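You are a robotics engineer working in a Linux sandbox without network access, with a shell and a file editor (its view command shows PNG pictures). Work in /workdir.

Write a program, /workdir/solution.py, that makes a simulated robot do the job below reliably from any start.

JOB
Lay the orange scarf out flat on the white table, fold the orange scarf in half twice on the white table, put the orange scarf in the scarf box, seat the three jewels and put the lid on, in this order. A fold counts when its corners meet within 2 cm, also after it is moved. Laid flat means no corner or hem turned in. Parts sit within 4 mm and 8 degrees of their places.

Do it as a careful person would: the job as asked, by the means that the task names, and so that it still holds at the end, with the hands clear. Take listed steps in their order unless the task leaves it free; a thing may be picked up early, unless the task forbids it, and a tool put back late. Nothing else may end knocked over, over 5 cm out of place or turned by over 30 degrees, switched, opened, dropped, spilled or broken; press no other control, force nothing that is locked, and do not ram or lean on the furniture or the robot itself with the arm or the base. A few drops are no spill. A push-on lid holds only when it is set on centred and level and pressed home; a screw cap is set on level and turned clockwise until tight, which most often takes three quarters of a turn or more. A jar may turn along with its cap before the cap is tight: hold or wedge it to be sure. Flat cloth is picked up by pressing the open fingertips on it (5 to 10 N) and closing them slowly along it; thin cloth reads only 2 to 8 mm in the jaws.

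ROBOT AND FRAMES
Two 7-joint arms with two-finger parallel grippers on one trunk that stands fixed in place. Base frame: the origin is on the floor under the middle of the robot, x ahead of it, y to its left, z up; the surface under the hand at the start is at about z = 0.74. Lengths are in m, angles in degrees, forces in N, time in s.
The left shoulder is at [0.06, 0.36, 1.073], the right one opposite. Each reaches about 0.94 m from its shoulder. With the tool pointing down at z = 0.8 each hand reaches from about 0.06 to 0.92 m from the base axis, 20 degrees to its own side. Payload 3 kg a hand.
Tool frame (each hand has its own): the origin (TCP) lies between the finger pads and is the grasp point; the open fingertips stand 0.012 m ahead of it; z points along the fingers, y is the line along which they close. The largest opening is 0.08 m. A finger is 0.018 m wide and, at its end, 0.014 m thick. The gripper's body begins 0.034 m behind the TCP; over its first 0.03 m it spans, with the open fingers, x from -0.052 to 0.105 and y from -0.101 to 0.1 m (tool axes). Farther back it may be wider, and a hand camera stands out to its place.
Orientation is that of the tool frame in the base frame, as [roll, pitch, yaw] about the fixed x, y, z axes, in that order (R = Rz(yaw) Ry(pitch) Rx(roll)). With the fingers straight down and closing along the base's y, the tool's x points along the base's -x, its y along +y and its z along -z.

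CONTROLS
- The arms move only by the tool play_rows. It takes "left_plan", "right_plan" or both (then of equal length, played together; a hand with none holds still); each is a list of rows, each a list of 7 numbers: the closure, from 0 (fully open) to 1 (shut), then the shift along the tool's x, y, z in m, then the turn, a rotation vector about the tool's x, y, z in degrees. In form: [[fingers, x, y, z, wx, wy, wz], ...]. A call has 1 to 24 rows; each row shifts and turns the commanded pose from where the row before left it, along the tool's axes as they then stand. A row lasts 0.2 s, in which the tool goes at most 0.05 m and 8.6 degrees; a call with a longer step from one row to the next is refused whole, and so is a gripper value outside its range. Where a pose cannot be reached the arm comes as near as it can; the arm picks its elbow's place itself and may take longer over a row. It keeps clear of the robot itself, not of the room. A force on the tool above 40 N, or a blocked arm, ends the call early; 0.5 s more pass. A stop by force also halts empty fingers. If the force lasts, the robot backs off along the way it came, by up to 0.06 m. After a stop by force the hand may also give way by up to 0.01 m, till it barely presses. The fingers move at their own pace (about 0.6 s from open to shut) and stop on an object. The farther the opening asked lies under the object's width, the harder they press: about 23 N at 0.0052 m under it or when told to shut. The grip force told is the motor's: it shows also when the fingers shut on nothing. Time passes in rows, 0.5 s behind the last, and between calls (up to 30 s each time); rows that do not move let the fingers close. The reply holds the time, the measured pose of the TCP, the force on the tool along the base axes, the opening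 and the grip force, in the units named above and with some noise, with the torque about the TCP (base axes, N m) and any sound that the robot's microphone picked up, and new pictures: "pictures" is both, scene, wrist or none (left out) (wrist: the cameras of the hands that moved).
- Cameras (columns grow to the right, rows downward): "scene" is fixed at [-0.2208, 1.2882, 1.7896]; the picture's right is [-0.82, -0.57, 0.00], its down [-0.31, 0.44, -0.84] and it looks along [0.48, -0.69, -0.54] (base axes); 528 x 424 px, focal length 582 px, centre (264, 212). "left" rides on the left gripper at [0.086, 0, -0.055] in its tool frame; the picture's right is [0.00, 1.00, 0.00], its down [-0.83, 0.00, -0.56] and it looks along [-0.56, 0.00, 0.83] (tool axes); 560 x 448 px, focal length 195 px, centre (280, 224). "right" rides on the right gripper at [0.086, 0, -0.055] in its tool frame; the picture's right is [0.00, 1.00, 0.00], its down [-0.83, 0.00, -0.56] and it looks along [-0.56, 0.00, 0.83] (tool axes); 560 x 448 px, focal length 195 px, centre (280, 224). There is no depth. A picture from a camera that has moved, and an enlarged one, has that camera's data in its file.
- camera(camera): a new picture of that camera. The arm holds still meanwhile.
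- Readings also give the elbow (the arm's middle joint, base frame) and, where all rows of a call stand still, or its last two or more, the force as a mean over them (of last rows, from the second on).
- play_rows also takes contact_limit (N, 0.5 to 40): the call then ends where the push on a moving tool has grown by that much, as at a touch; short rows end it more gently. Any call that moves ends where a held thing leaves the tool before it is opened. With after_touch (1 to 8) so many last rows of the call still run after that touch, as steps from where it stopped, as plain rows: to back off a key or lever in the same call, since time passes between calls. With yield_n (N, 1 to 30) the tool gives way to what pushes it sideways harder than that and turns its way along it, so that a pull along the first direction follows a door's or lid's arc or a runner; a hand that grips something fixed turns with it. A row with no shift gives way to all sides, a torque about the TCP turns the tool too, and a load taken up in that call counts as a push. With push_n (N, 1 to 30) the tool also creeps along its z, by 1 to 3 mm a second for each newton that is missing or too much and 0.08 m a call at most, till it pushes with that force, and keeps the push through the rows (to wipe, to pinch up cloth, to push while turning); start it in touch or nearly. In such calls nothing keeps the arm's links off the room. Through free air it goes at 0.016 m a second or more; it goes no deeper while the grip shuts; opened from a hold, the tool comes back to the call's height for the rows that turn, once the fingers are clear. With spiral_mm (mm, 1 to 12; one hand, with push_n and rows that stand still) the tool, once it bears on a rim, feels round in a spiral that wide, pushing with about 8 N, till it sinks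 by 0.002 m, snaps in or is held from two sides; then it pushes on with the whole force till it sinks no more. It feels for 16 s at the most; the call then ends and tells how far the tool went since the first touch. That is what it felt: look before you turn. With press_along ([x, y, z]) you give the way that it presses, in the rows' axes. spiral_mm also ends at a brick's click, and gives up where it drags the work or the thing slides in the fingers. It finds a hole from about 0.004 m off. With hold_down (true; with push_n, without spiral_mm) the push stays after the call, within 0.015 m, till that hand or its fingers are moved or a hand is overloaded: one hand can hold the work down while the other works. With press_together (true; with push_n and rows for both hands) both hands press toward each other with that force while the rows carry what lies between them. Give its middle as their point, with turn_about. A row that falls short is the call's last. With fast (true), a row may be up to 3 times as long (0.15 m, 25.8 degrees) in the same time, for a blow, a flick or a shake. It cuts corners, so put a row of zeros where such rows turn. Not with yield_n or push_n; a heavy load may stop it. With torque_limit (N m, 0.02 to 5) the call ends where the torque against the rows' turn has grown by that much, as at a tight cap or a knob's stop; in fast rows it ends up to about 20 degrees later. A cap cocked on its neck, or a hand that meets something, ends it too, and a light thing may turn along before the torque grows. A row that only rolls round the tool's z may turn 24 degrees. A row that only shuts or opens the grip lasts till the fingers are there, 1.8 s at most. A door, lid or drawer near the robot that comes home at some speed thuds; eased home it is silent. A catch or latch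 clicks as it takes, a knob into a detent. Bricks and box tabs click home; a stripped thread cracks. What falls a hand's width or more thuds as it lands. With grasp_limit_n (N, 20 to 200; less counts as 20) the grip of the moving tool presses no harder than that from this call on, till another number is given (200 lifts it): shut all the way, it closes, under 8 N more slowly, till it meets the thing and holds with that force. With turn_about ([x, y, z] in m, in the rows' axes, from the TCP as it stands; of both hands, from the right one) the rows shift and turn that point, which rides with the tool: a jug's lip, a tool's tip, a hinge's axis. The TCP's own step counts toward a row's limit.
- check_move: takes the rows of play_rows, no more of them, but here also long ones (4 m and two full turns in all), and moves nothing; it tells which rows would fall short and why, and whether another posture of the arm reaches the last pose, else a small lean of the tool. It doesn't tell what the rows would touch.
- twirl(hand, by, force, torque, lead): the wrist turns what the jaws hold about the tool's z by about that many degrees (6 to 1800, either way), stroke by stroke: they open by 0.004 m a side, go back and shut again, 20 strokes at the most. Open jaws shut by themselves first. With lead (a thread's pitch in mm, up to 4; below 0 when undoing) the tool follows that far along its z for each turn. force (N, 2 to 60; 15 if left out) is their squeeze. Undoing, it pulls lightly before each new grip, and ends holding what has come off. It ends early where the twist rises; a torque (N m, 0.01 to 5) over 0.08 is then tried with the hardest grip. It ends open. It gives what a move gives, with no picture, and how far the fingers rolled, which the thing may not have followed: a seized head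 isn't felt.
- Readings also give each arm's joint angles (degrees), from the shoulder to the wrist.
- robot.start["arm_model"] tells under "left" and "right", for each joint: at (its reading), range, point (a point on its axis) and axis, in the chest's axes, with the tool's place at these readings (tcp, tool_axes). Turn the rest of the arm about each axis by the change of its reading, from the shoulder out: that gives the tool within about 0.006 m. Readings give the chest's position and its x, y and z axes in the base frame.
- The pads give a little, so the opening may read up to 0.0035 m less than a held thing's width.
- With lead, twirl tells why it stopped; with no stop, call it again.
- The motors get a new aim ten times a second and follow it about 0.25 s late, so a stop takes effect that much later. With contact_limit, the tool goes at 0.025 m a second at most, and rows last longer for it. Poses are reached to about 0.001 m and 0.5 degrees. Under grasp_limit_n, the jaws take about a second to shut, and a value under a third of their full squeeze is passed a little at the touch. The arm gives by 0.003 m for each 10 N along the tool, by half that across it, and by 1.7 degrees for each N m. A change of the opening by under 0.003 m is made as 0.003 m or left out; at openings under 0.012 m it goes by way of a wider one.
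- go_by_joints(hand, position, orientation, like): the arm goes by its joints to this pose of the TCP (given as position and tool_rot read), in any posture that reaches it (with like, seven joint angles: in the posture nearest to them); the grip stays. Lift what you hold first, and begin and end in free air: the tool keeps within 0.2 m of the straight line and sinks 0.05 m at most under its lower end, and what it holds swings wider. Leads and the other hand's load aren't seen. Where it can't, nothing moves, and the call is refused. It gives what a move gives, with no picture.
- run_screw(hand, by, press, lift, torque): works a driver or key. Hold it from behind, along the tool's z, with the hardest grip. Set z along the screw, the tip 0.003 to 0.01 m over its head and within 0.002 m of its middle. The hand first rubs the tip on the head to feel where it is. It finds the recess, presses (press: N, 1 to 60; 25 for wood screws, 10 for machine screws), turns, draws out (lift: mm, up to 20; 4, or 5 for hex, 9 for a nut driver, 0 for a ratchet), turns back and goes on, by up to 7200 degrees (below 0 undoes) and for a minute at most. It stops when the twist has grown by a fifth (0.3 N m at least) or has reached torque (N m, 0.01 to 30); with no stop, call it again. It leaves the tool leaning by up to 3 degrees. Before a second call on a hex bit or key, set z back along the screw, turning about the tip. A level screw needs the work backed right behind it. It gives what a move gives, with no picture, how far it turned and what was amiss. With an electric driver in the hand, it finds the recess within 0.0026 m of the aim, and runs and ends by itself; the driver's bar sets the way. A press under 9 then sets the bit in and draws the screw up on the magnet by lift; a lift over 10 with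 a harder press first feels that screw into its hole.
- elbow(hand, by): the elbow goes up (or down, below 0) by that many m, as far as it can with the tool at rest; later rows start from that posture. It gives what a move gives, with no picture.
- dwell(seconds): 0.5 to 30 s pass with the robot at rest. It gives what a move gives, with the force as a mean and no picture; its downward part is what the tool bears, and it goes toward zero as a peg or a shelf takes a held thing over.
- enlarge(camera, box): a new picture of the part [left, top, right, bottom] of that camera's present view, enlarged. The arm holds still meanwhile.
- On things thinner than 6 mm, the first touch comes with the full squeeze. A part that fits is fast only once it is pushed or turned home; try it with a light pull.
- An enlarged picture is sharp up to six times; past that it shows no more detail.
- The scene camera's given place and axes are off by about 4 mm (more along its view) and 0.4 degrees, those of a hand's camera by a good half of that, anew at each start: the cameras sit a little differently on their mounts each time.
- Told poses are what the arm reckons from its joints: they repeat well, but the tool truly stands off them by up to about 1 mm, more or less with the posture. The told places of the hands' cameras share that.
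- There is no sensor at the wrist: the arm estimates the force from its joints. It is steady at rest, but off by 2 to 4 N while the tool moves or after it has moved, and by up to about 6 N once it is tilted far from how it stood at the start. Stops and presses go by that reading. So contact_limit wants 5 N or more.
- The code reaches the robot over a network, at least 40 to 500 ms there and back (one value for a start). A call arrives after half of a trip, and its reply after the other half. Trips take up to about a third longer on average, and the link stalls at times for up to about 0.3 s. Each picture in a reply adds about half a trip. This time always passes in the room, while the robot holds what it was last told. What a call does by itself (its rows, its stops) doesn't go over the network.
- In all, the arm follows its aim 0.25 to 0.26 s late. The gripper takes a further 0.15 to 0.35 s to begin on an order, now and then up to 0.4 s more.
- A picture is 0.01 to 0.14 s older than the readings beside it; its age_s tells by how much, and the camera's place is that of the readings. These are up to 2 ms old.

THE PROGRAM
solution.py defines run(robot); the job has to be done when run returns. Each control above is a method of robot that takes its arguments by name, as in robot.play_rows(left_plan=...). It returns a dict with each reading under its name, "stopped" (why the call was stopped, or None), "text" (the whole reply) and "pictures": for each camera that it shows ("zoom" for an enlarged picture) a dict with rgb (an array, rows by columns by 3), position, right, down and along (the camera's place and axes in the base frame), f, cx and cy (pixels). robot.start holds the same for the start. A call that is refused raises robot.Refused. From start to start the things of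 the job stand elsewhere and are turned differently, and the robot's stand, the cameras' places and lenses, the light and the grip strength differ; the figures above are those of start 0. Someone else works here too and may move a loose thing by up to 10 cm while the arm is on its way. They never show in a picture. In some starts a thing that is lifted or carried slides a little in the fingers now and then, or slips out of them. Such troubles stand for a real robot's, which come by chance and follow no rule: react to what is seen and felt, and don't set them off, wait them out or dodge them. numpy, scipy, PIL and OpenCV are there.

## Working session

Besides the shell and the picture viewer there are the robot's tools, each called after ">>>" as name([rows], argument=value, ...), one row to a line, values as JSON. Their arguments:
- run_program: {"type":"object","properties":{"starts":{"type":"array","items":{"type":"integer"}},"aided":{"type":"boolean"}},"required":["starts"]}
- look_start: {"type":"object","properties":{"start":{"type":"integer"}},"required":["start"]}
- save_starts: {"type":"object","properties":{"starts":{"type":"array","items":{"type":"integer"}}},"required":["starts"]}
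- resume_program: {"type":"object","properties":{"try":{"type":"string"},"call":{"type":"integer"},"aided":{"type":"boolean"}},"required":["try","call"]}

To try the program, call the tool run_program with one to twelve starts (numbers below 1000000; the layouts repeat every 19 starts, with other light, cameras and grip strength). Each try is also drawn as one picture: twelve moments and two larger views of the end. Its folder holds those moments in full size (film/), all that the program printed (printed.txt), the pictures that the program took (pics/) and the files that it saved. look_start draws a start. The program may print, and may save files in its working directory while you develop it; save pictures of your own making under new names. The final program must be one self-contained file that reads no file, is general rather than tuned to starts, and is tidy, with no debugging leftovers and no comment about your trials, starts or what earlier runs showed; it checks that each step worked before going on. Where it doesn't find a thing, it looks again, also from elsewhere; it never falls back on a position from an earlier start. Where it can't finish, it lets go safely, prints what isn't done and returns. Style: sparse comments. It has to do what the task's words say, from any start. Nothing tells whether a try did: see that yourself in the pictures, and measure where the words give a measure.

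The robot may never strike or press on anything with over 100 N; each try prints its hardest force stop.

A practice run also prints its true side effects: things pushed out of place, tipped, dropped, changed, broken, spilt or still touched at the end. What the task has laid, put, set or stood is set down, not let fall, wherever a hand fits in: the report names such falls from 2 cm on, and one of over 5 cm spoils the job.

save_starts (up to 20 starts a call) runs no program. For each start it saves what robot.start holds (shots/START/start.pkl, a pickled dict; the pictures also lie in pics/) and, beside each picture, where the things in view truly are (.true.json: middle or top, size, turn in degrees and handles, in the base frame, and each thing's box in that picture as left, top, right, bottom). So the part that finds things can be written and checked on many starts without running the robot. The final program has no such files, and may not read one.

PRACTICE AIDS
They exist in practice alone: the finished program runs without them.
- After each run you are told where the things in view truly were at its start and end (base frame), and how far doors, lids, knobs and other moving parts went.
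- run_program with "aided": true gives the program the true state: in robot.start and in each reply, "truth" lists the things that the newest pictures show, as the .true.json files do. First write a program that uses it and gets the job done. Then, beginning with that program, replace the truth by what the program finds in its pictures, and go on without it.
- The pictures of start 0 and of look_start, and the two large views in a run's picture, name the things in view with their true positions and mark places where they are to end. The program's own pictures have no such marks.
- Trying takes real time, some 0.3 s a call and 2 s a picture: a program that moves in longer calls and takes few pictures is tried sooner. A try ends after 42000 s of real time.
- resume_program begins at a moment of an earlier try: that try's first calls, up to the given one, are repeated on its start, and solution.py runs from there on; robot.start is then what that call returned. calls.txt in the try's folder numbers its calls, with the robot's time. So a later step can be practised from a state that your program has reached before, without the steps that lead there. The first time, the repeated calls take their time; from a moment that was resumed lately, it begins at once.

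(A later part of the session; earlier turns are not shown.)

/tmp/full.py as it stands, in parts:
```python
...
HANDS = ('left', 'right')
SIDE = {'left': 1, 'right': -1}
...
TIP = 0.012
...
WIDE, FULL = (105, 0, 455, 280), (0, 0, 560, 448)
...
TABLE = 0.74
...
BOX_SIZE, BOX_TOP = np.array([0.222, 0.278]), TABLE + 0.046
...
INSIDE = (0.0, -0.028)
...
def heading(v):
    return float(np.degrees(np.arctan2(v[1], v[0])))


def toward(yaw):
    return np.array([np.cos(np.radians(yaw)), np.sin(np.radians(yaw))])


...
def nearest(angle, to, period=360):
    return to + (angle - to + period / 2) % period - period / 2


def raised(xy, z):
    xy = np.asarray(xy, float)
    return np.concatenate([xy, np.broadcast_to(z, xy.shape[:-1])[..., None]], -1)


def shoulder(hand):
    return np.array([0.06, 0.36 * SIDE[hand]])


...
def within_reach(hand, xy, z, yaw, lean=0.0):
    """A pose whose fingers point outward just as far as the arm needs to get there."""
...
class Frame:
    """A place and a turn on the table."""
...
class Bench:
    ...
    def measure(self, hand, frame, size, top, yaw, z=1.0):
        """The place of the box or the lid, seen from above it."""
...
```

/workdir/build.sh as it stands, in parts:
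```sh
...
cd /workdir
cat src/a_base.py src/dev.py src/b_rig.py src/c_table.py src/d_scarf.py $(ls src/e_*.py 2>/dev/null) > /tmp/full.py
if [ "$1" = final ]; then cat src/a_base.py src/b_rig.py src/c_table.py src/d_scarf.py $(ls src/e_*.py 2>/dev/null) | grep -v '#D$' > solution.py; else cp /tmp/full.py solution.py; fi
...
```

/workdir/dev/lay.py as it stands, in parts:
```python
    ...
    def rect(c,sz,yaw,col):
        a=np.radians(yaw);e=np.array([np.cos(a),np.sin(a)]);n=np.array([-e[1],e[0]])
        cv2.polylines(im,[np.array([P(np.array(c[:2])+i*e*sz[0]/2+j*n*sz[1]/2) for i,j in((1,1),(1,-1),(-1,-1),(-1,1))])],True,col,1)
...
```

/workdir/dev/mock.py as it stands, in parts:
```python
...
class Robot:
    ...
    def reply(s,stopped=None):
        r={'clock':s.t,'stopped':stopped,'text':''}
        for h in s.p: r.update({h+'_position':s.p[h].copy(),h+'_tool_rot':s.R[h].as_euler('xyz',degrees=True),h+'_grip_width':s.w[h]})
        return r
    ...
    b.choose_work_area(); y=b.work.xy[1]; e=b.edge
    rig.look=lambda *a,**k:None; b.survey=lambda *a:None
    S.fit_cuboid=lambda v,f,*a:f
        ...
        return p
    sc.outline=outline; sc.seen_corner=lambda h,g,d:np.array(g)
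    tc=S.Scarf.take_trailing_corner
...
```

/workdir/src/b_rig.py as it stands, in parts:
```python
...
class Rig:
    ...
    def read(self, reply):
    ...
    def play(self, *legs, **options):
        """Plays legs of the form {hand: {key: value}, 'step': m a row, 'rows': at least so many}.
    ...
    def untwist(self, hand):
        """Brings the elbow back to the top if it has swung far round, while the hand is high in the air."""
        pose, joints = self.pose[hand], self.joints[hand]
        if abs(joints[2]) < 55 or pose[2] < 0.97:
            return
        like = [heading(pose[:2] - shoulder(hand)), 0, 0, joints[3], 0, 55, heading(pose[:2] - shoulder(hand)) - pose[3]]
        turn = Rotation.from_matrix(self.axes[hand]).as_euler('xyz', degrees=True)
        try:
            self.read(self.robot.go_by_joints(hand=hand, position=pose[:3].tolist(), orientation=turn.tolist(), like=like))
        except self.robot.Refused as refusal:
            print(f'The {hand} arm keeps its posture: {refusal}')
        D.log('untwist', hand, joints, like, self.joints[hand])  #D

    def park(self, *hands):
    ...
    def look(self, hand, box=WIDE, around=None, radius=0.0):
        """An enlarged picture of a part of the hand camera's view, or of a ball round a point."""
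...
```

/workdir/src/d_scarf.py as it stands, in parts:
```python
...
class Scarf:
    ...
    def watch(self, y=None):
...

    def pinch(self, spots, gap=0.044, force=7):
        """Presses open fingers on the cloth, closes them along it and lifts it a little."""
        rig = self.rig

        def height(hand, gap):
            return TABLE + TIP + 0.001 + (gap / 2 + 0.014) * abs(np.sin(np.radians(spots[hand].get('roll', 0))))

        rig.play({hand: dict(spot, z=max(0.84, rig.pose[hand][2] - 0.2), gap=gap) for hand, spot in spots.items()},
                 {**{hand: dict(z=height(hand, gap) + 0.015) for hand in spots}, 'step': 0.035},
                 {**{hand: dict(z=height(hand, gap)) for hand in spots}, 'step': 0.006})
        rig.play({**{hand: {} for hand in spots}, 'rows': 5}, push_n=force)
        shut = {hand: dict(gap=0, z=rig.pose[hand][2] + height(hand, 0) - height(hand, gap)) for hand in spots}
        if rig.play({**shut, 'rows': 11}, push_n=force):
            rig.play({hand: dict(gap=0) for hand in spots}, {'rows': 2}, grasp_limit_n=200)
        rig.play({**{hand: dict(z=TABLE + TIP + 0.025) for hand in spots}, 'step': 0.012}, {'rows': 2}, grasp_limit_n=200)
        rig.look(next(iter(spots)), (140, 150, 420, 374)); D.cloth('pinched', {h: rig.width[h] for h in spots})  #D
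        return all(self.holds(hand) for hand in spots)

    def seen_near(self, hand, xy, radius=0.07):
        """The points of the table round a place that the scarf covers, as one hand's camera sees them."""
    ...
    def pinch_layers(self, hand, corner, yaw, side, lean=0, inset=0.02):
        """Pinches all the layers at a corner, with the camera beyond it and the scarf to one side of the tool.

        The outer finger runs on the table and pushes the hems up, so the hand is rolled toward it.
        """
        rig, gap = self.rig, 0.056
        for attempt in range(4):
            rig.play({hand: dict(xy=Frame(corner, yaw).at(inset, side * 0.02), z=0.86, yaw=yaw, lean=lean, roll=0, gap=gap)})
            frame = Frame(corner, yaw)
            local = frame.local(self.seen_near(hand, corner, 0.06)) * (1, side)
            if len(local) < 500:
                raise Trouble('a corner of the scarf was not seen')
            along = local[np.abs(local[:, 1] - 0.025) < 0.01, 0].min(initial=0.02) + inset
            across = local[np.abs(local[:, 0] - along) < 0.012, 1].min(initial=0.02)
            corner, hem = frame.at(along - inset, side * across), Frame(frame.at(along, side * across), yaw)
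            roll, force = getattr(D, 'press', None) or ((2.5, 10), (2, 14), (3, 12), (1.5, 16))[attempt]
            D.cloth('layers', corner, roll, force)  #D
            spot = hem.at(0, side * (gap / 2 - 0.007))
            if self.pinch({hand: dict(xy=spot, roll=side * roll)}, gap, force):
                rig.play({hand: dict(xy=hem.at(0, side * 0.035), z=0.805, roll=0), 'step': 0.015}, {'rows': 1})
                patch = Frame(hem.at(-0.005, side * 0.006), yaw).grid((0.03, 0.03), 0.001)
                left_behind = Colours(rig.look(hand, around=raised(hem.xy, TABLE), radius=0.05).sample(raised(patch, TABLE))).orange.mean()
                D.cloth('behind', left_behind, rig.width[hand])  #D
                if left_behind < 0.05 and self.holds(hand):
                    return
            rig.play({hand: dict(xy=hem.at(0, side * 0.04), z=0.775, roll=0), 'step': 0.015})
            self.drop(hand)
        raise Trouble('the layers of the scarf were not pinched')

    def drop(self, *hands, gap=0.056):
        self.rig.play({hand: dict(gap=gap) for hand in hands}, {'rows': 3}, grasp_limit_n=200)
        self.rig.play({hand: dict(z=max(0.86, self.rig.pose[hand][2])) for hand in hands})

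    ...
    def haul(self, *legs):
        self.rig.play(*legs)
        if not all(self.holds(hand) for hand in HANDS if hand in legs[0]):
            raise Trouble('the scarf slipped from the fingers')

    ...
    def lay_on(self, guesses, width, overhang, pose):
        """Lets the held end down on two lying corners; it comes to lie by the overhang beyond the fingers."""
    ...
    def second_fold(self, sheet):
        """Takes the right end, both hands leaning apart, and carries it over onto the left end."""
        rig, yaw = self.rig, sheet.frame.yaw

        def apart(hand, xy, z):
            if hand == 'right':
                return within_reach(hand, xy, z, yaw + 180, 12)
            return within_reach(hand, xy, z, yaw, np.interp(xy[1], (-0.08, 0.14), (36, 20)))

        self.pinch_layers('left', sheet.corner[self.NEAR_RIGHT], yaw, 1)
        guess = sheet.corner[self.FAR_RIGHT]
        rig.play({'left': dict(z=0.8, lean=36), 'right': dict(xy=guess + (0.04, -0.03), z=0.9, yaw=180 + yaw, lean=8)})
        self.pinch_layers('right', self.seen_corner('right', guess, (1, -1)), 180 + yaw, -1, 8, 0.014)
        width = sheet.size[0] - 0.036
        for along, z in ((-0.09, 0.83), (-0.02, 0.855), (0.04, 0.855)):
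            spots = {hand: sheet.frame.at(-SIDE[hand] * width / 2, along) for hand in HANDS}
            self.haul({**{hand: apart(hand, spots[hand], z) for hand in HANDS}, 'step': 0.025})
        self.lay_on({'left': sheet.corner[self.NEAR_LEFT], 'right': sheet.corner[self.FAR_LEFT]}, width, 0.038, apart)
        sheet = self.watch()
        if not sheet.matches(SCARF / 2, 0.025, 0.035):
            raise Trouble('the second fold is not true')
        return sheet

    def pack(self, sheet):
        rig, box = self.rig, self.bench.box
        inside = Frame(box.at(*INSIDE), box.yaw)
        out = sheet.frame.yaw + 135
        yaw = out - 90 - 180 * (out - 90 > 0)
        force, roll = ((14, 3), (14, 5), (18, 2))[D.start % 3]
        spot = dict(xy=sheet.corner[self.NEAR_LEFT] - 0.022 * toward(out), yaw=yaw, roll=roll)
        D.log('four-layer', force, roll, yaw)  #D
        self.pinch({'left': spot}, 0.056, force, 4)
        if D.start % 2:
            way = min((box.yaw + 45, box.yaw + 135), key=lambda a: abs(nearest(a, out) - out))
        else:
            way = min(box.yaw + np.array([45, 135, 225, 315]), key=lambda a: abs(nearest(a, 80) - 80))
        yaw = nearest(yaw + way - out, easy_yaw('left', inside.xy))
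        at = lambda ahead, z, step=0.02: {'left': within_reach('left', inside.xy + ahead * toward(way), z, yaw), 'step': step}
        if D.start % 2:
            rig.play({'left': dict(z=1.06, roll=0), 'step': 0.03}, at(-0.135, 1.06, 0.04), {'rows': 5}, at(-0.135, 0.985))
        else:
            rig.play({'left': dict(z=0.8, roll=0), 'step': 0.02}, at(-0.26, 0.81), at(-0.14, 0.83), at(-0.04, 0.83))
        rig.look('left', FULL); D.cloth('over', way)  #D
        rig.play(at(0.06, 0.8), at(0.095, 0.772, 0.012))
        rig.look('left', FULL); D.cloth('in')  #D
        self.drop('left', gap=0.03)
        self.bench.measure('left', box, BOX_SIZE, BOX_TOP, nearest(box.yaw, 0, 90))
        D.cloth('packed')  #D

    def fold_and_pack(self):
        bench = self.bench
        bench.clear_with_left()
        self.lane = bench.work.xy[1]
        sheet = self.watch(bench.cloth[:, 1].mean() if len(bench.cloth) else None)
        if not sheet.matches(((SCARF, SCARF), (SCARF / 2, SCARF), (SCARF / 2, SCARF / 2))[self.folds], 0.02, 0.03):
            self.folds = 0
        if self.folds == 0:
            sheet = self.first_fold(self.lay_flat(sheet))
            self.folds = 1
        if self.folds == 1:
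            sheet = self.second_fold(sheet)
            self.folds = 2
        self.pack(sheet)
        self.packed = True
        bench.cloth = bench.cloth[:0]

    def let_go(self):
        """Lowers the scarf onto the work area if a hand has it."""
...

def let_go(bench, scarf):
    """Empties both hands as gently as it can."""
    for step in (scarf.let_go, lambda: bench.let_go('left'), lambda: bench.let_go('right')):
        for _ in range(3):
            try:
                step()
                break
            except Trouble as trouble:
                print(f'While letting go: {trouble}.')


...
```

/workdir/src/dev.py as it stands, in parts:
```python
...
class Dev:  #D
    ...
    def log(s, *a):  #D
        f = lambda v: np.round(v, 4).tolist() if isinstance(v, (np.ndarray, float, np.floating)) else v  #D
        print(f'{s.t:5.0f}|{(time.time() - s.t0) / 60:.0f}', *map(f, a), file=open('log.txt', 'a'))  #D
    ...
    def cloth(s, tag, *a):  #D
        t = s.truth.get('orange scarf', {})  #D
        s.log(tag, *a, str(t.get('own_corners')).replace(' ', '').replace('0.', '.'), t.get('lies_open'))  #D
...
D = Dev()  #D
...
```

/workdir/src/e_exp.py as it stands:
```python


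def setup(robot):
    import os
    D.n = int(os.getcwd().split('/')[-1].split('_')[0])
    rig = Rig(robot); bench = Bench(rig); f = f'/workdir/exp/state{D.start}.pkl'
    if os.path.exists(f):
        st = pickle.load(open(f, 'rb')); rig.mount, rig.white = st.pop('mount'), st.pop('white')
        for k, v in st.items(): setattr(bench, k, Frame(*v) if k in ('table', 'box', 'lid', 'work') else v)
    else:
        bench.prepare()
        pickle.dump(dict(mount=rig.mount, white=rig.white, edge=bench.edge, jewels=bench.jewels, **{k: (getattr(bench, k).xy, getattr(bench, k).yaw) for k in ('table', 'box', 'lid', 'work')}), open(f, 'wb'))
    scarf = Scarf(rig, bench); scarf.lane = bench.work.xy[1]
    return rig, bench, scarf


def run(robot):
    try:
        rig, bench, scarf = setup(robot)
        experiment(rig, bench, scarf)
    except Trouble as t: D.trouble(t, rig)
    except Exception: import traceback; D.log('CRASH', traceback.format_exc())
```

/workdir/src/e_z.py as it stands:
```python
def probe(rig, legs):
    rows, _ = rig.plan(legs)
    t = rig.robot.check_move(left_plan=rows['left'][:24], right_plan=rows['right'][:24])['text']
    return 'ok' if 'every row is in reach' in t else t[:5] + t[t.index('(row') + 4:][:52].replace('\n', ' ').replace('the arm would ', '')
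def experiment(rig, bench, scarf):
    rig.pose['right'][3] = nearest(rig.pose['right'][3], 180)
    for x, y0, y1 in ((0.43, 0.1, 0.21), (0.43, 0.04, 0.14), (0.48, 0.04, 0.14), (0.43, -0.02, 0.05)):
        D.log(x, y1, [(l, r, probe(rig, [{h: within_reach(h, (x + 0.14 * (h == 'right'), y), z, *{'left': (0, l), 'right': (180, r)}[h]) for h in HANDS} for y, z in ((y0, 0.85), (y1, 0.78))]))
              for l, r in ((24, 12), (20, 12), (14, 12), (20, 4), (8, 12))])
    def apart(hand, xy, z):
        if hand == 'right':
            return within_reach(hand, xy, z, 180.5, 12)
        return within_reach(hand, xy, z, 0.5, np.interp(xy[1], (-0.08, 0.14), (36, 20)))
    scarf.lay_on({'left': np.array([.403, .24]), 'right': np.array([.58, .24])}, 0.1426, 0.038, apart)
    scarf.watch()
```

View /workdir/pics/a.png

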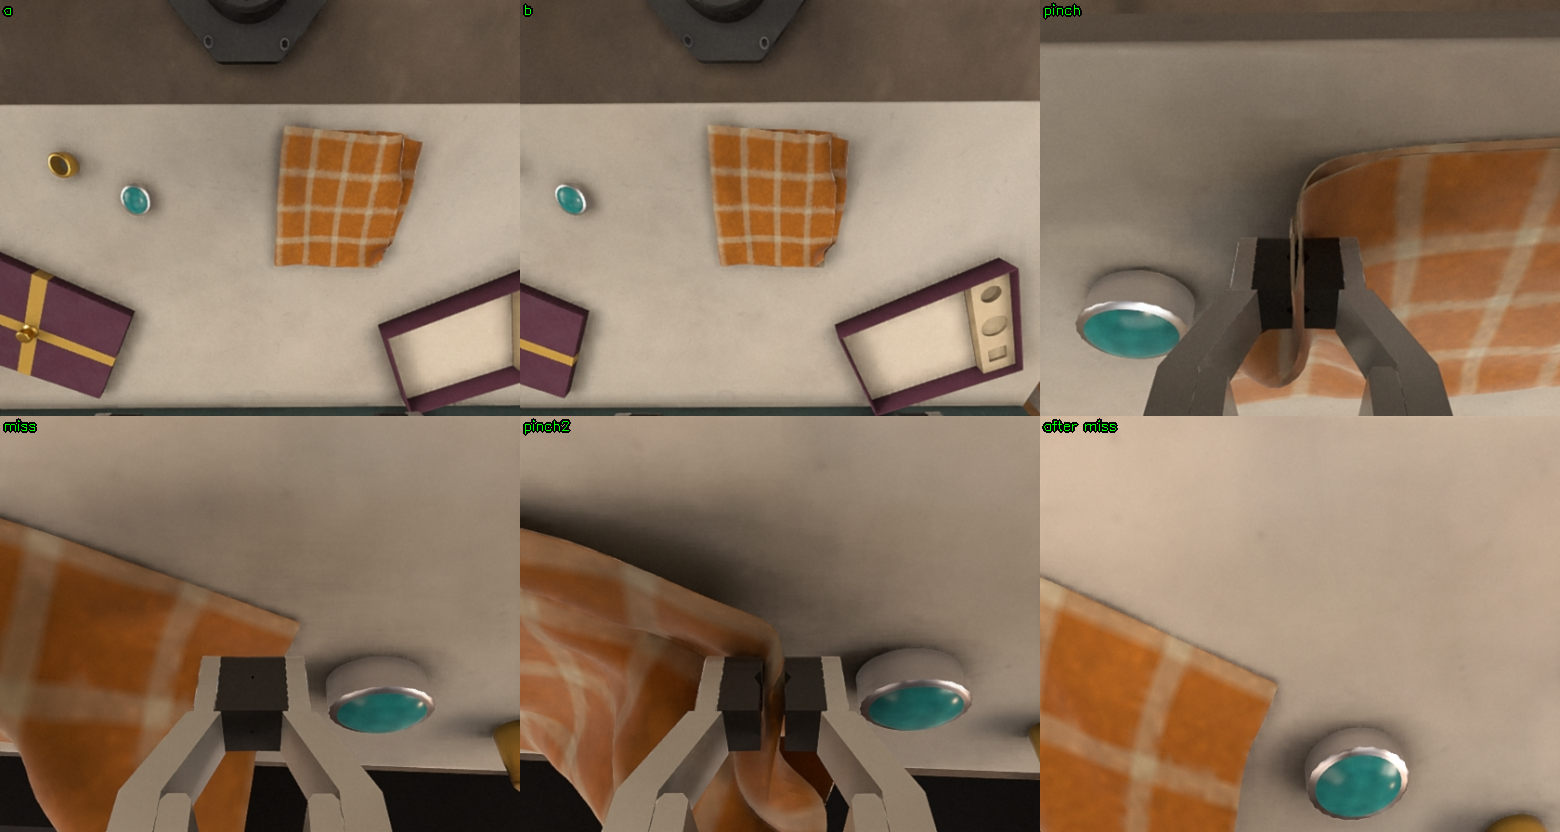

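```bash
cd /workdir && mkdir -p exp && mv src/e_exp.py exp/ && rm src/e_z.py && python3 - <<'E'
p='src/b_rig.py'; s=open(p).read()
i=s.index("        pose, joints = self.pose[hand], self.joints[hand]"); j=s.index("        turn = Rotation.from_matrix(self.axes[hand]).as_euler")
s=s[:i]+'''        pose, joints = self.pose[hand], self.joints[hand]
        swing = -SIDE[hand] * heading(pose[:2] - shoulder(hand))
        if abs(joints[0] - swing) < 70 or pose[2] < 0.97:
            return
        like = [swing, 0, 0, joints[3], 0, 55, swing + SIDE[hand] * float(pose[3])]
'''+s[j:]
s=s.replace("D.log('untwist', hand, joints, like, self.joints[hand])","D.log('untwist', hand, joints[:3], self.joints[hand][:3])")
open(p,'w').write(s)

p='src/d_scarf.py'; s=open(p).read()
i=s.index("        rig.play({**{hand: {} for hand in spots}, 'rows': 5}, push_n=force)"); j=s.index("        rig.play({**{hand: dict(z=TABLE + TIP + 0.025)")
s=s[:i]+'''        rig.play({**{hand: {} for hand in spots}, 'rows': 5}, push_n=force)
        for _ in range(4):
            rig.gap.update({hand: min(rig.width[hand], gap) for hand in spots})
            left = max(rig.gap[hand] for hand in spots)
            shut = {hand: dict(gap=0, z=rig.pose[hand][2] + height(hand, 0) - height(hand, left),
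                               xy=rig.pose[hand][:2] + np.asarray(shift) * left / gap) for hand in spots}
            if not rig.play({**shut, 'rows': 2 + int(left / 0.005)}, push_n=force):
                break
'''+s[j:]
s=s.replace("def pinch(self, spots, gap=0.044, force=7):","def pinch(self, spots, gap=0.044, force=7, shift=(0, 0)):")
s=s.replace("        rig, gap = self.rig, 0.056\n","        rig = self.rig\n        gap, shift = ((0.054, 0), (0.042, 0), (0.044, 0.012))[D.start % 3]\n        self.loop = gap - 0.007\n")
s=s.replace("roll=side * roll)}, gap, force):","roll=side * roll)}, gap, force, side * shift * hem.axes[1]):")
s=s.replace("roll, force = getattr(D, 'press', None) or ((2.5, 10)","roll, force = ((2.5, 10)")
s=s.replace("dict(z=0.8, lean=36)","dict(z=0.788, lean=35)").replace("width, 0.038, apart)","width, self.loop - 0.005, apart)")
s=s.replace("""        self.lay_on({'left': sheet.corner[self.NEAR_LEFT], 'right': sheet.corner[self.FAR_LEFT]}, width, self.loop - 0.005, apart)
        sheet = self.watch()
""","""        self.lay_on({'left': sheet.corner[self.NEAR_LEFT], 'right': sheet.corner[self.FAR_LEFT]}, width, self.loop - 0.005, apart)
        for h, k in (('left', self.NEAR_LEFT), ('right', self.FAR_LEFT)): rig.look(h, around=raised(sheet.corner[k], TABLE), radius=0.07)  #D
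        D.cloth('fold2')  #D
        sheet = self.watch(sheet.frame.xy[1] + 0.08)
""")
i=s.index('    def pack('); j=s.index('    def fold_and_pack(')
s=s[:i]+'''    def pack(self, sheet):
        rig, box = self.rig, self.bench.box
        inside = Frame(box.at(*INSIDE), box.yaw)
        key, turn, side, hang = ((self.NEAR_LEFT, -90, 1, True), (self.NEAR_LEFT, 0, -1, False),
                                 (self.FAR_RIGHT, -180, -1, True), (self.FAR_LEFT, -90, -1, False))[D.start % 4]
        yaw, out = sheet.frame.yaw + turn, sheet.frame.yaw + heading(key)
        self.pinch_layers('left', sheet.corner[key], yaw, side)
        ways = box.yaw + np.array([45, 135, 225, 315])
        wish = out if hang else (out + heading(inside.xy - sheet.frame.xy)) / 2
        way = nearest(min(ways, key=lambda a: abs(nearest(a, wish) - wish)), out)
        yaw = np.clip(yaw + way - out, -190, 90)
        at = lambda ahead, z, step=0.02: {'left': within_reach('left', inside.xy + ahead * toward(way), z, yaw), 'step': step}
        if hang:
            self.haul({'left': dict(xy=sheet.frame.xy, z=0.95), 'step': 0.025}, {'left': dict(z=1.04), 'step': 0.025}, at(-0.115, 1.04, 0.03), {'rows': 4}, at(-0.115, 0.97))
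        else:
            self.haul({'left': dict(z=0.85), 'step': 0.02}, at(-0.13, 0.86), at(-0.04, 0.84))
        rig.look('left', FULL); D.cloth('over', way, out)  #D
        self.haul(at(0.04, 0.82), at(0.085, 0.78, 0.012))
        rig.look('left', FULL); D.cloth('in')  #D
        self.drop('left', gap=0.045)
        self.bench.measure('left', box, BOX_SIZE, BOX_TOP, nearest(box.yaw, 0, 90))
        D.cloth('packed')  #D

'''+s[j:]
s=s.replace("""            let_go(bench, scarf)
    try:""","""            let_go(bench, scarf)
    try:""")
s=s.replace("lambda: bench.let_go('right')):","lambda: bench.let_go('right'), lambda: bench.rig.park(*HANDS)):")
open(p,'w').write(s)
p='src/dev.py'; s=open(p).read(); s=s.replace("[], 65","[], 130"); open(p,'w').write(s)
p='dev/mock.py'; s=open(p).read()
s=s.replace("h+'_grip_width':s.w[h]}","h+'_grip_width':s.w[h],h+'_joint angles':[-S.SIDE[h]*S.heading(s.p[h][:2]-S.shoulder(h))]*7}")
s=s.replace("sc.seen_corner=lambda h,g,d:np.array(g)","sc.seen_corner=lambda h,g,d:np.array(g); sc.seen_near=lambda h,g,r=0:rect(*g,.06,.06)")
s=s.replace("rig.look=lambda *a,**k:None","rig.look=lambda *a,**k:type('V',(),{'sample':lambda s,p:np.full(p.shape,200.)})()")
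s=s.replace(".345",".35").replace(".1725",".175")
open(p,'w').write(s)
E
./build.sh; mkdir -p /tmp/w; cd /tmp/w; tail -12 /workdir/dev/mock.py; python3 /workdir/dev/mock.py 0 1 2 3 12 17 2>&1 | cut -c1-400
```

```text
1337 solution.py
        p=seq.pop(0) if len(seq)>1 else rect(e+.12,sc.lane,.175,.175)
        return p
    sc.outline=outline; sc.seen_corner=lambda h,g,d:np.array(g); sc.seen_near=lambda h,g,r=0:rect(*g,.06,.06)
    tc=S.Scarf.take_trailing_corner
    def trail(): ro.thing=.002; tc(sc)
    sc.take_trailing_corner=trail
    ph=S.Bench.press_home; b.press_home=lambda *a:ph(b,*a) or True
    try:
        sc.fold_and_pack(); t1=ro.t
        for n in S.POCKETS: b.seat(n)
        b.close_box(); print(k,'ok',round(t1),round(ro.t),ro.worst)
    except S.Trouble as t: print(k,'TROUBLE',t,[f.name for f in __import__('traceback').extract_tb(sys.exc_info()[2])],ro.worst)
0 ok 344 509 {}
1 ok 336 502 {}
2 ok 325 520 {}
3 ok 338 481 {}
12 ok 363 499 {}
17 ok 338 510 {'pinchl': np.float64(0.717)}
```

```bash
cd /workdir && ls && cat build.sh && wc -l src/*.py solution.py && ls src
```

```text
__pycache__
build.sh
dev
exp
old
pics
runs
shots
solution.py
src
start0
#!/bin/bash
cd /workdir
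cat src/a_base.py src/dev.py src/b_rig.py src/c_table.py src/d_scarf.py $(ls src/e_*.py 2>/dev/null) > /tmp/full.py
if [ "$1" = final ]; then cat src/a_base.py src/b_rig.py src/c_table.py src/d_scarf.py $(ls src/e_*.py 2>/dev/null) | grep -v '#D$' > solution.py; else cp /tmp/full.py solution.py; fi
python3 -m py_compile solution.py && wc -l solution.py
   366 src/a_base.py
   147 src/b_rig.py
   385 src/c_table.py
   406 src/d_scarf.py
    33 src/dev.py
  1337 solution.py
  2674 total
a_base.py
b_rig.py
c_table.py
d_scarf.py
dev.py
```

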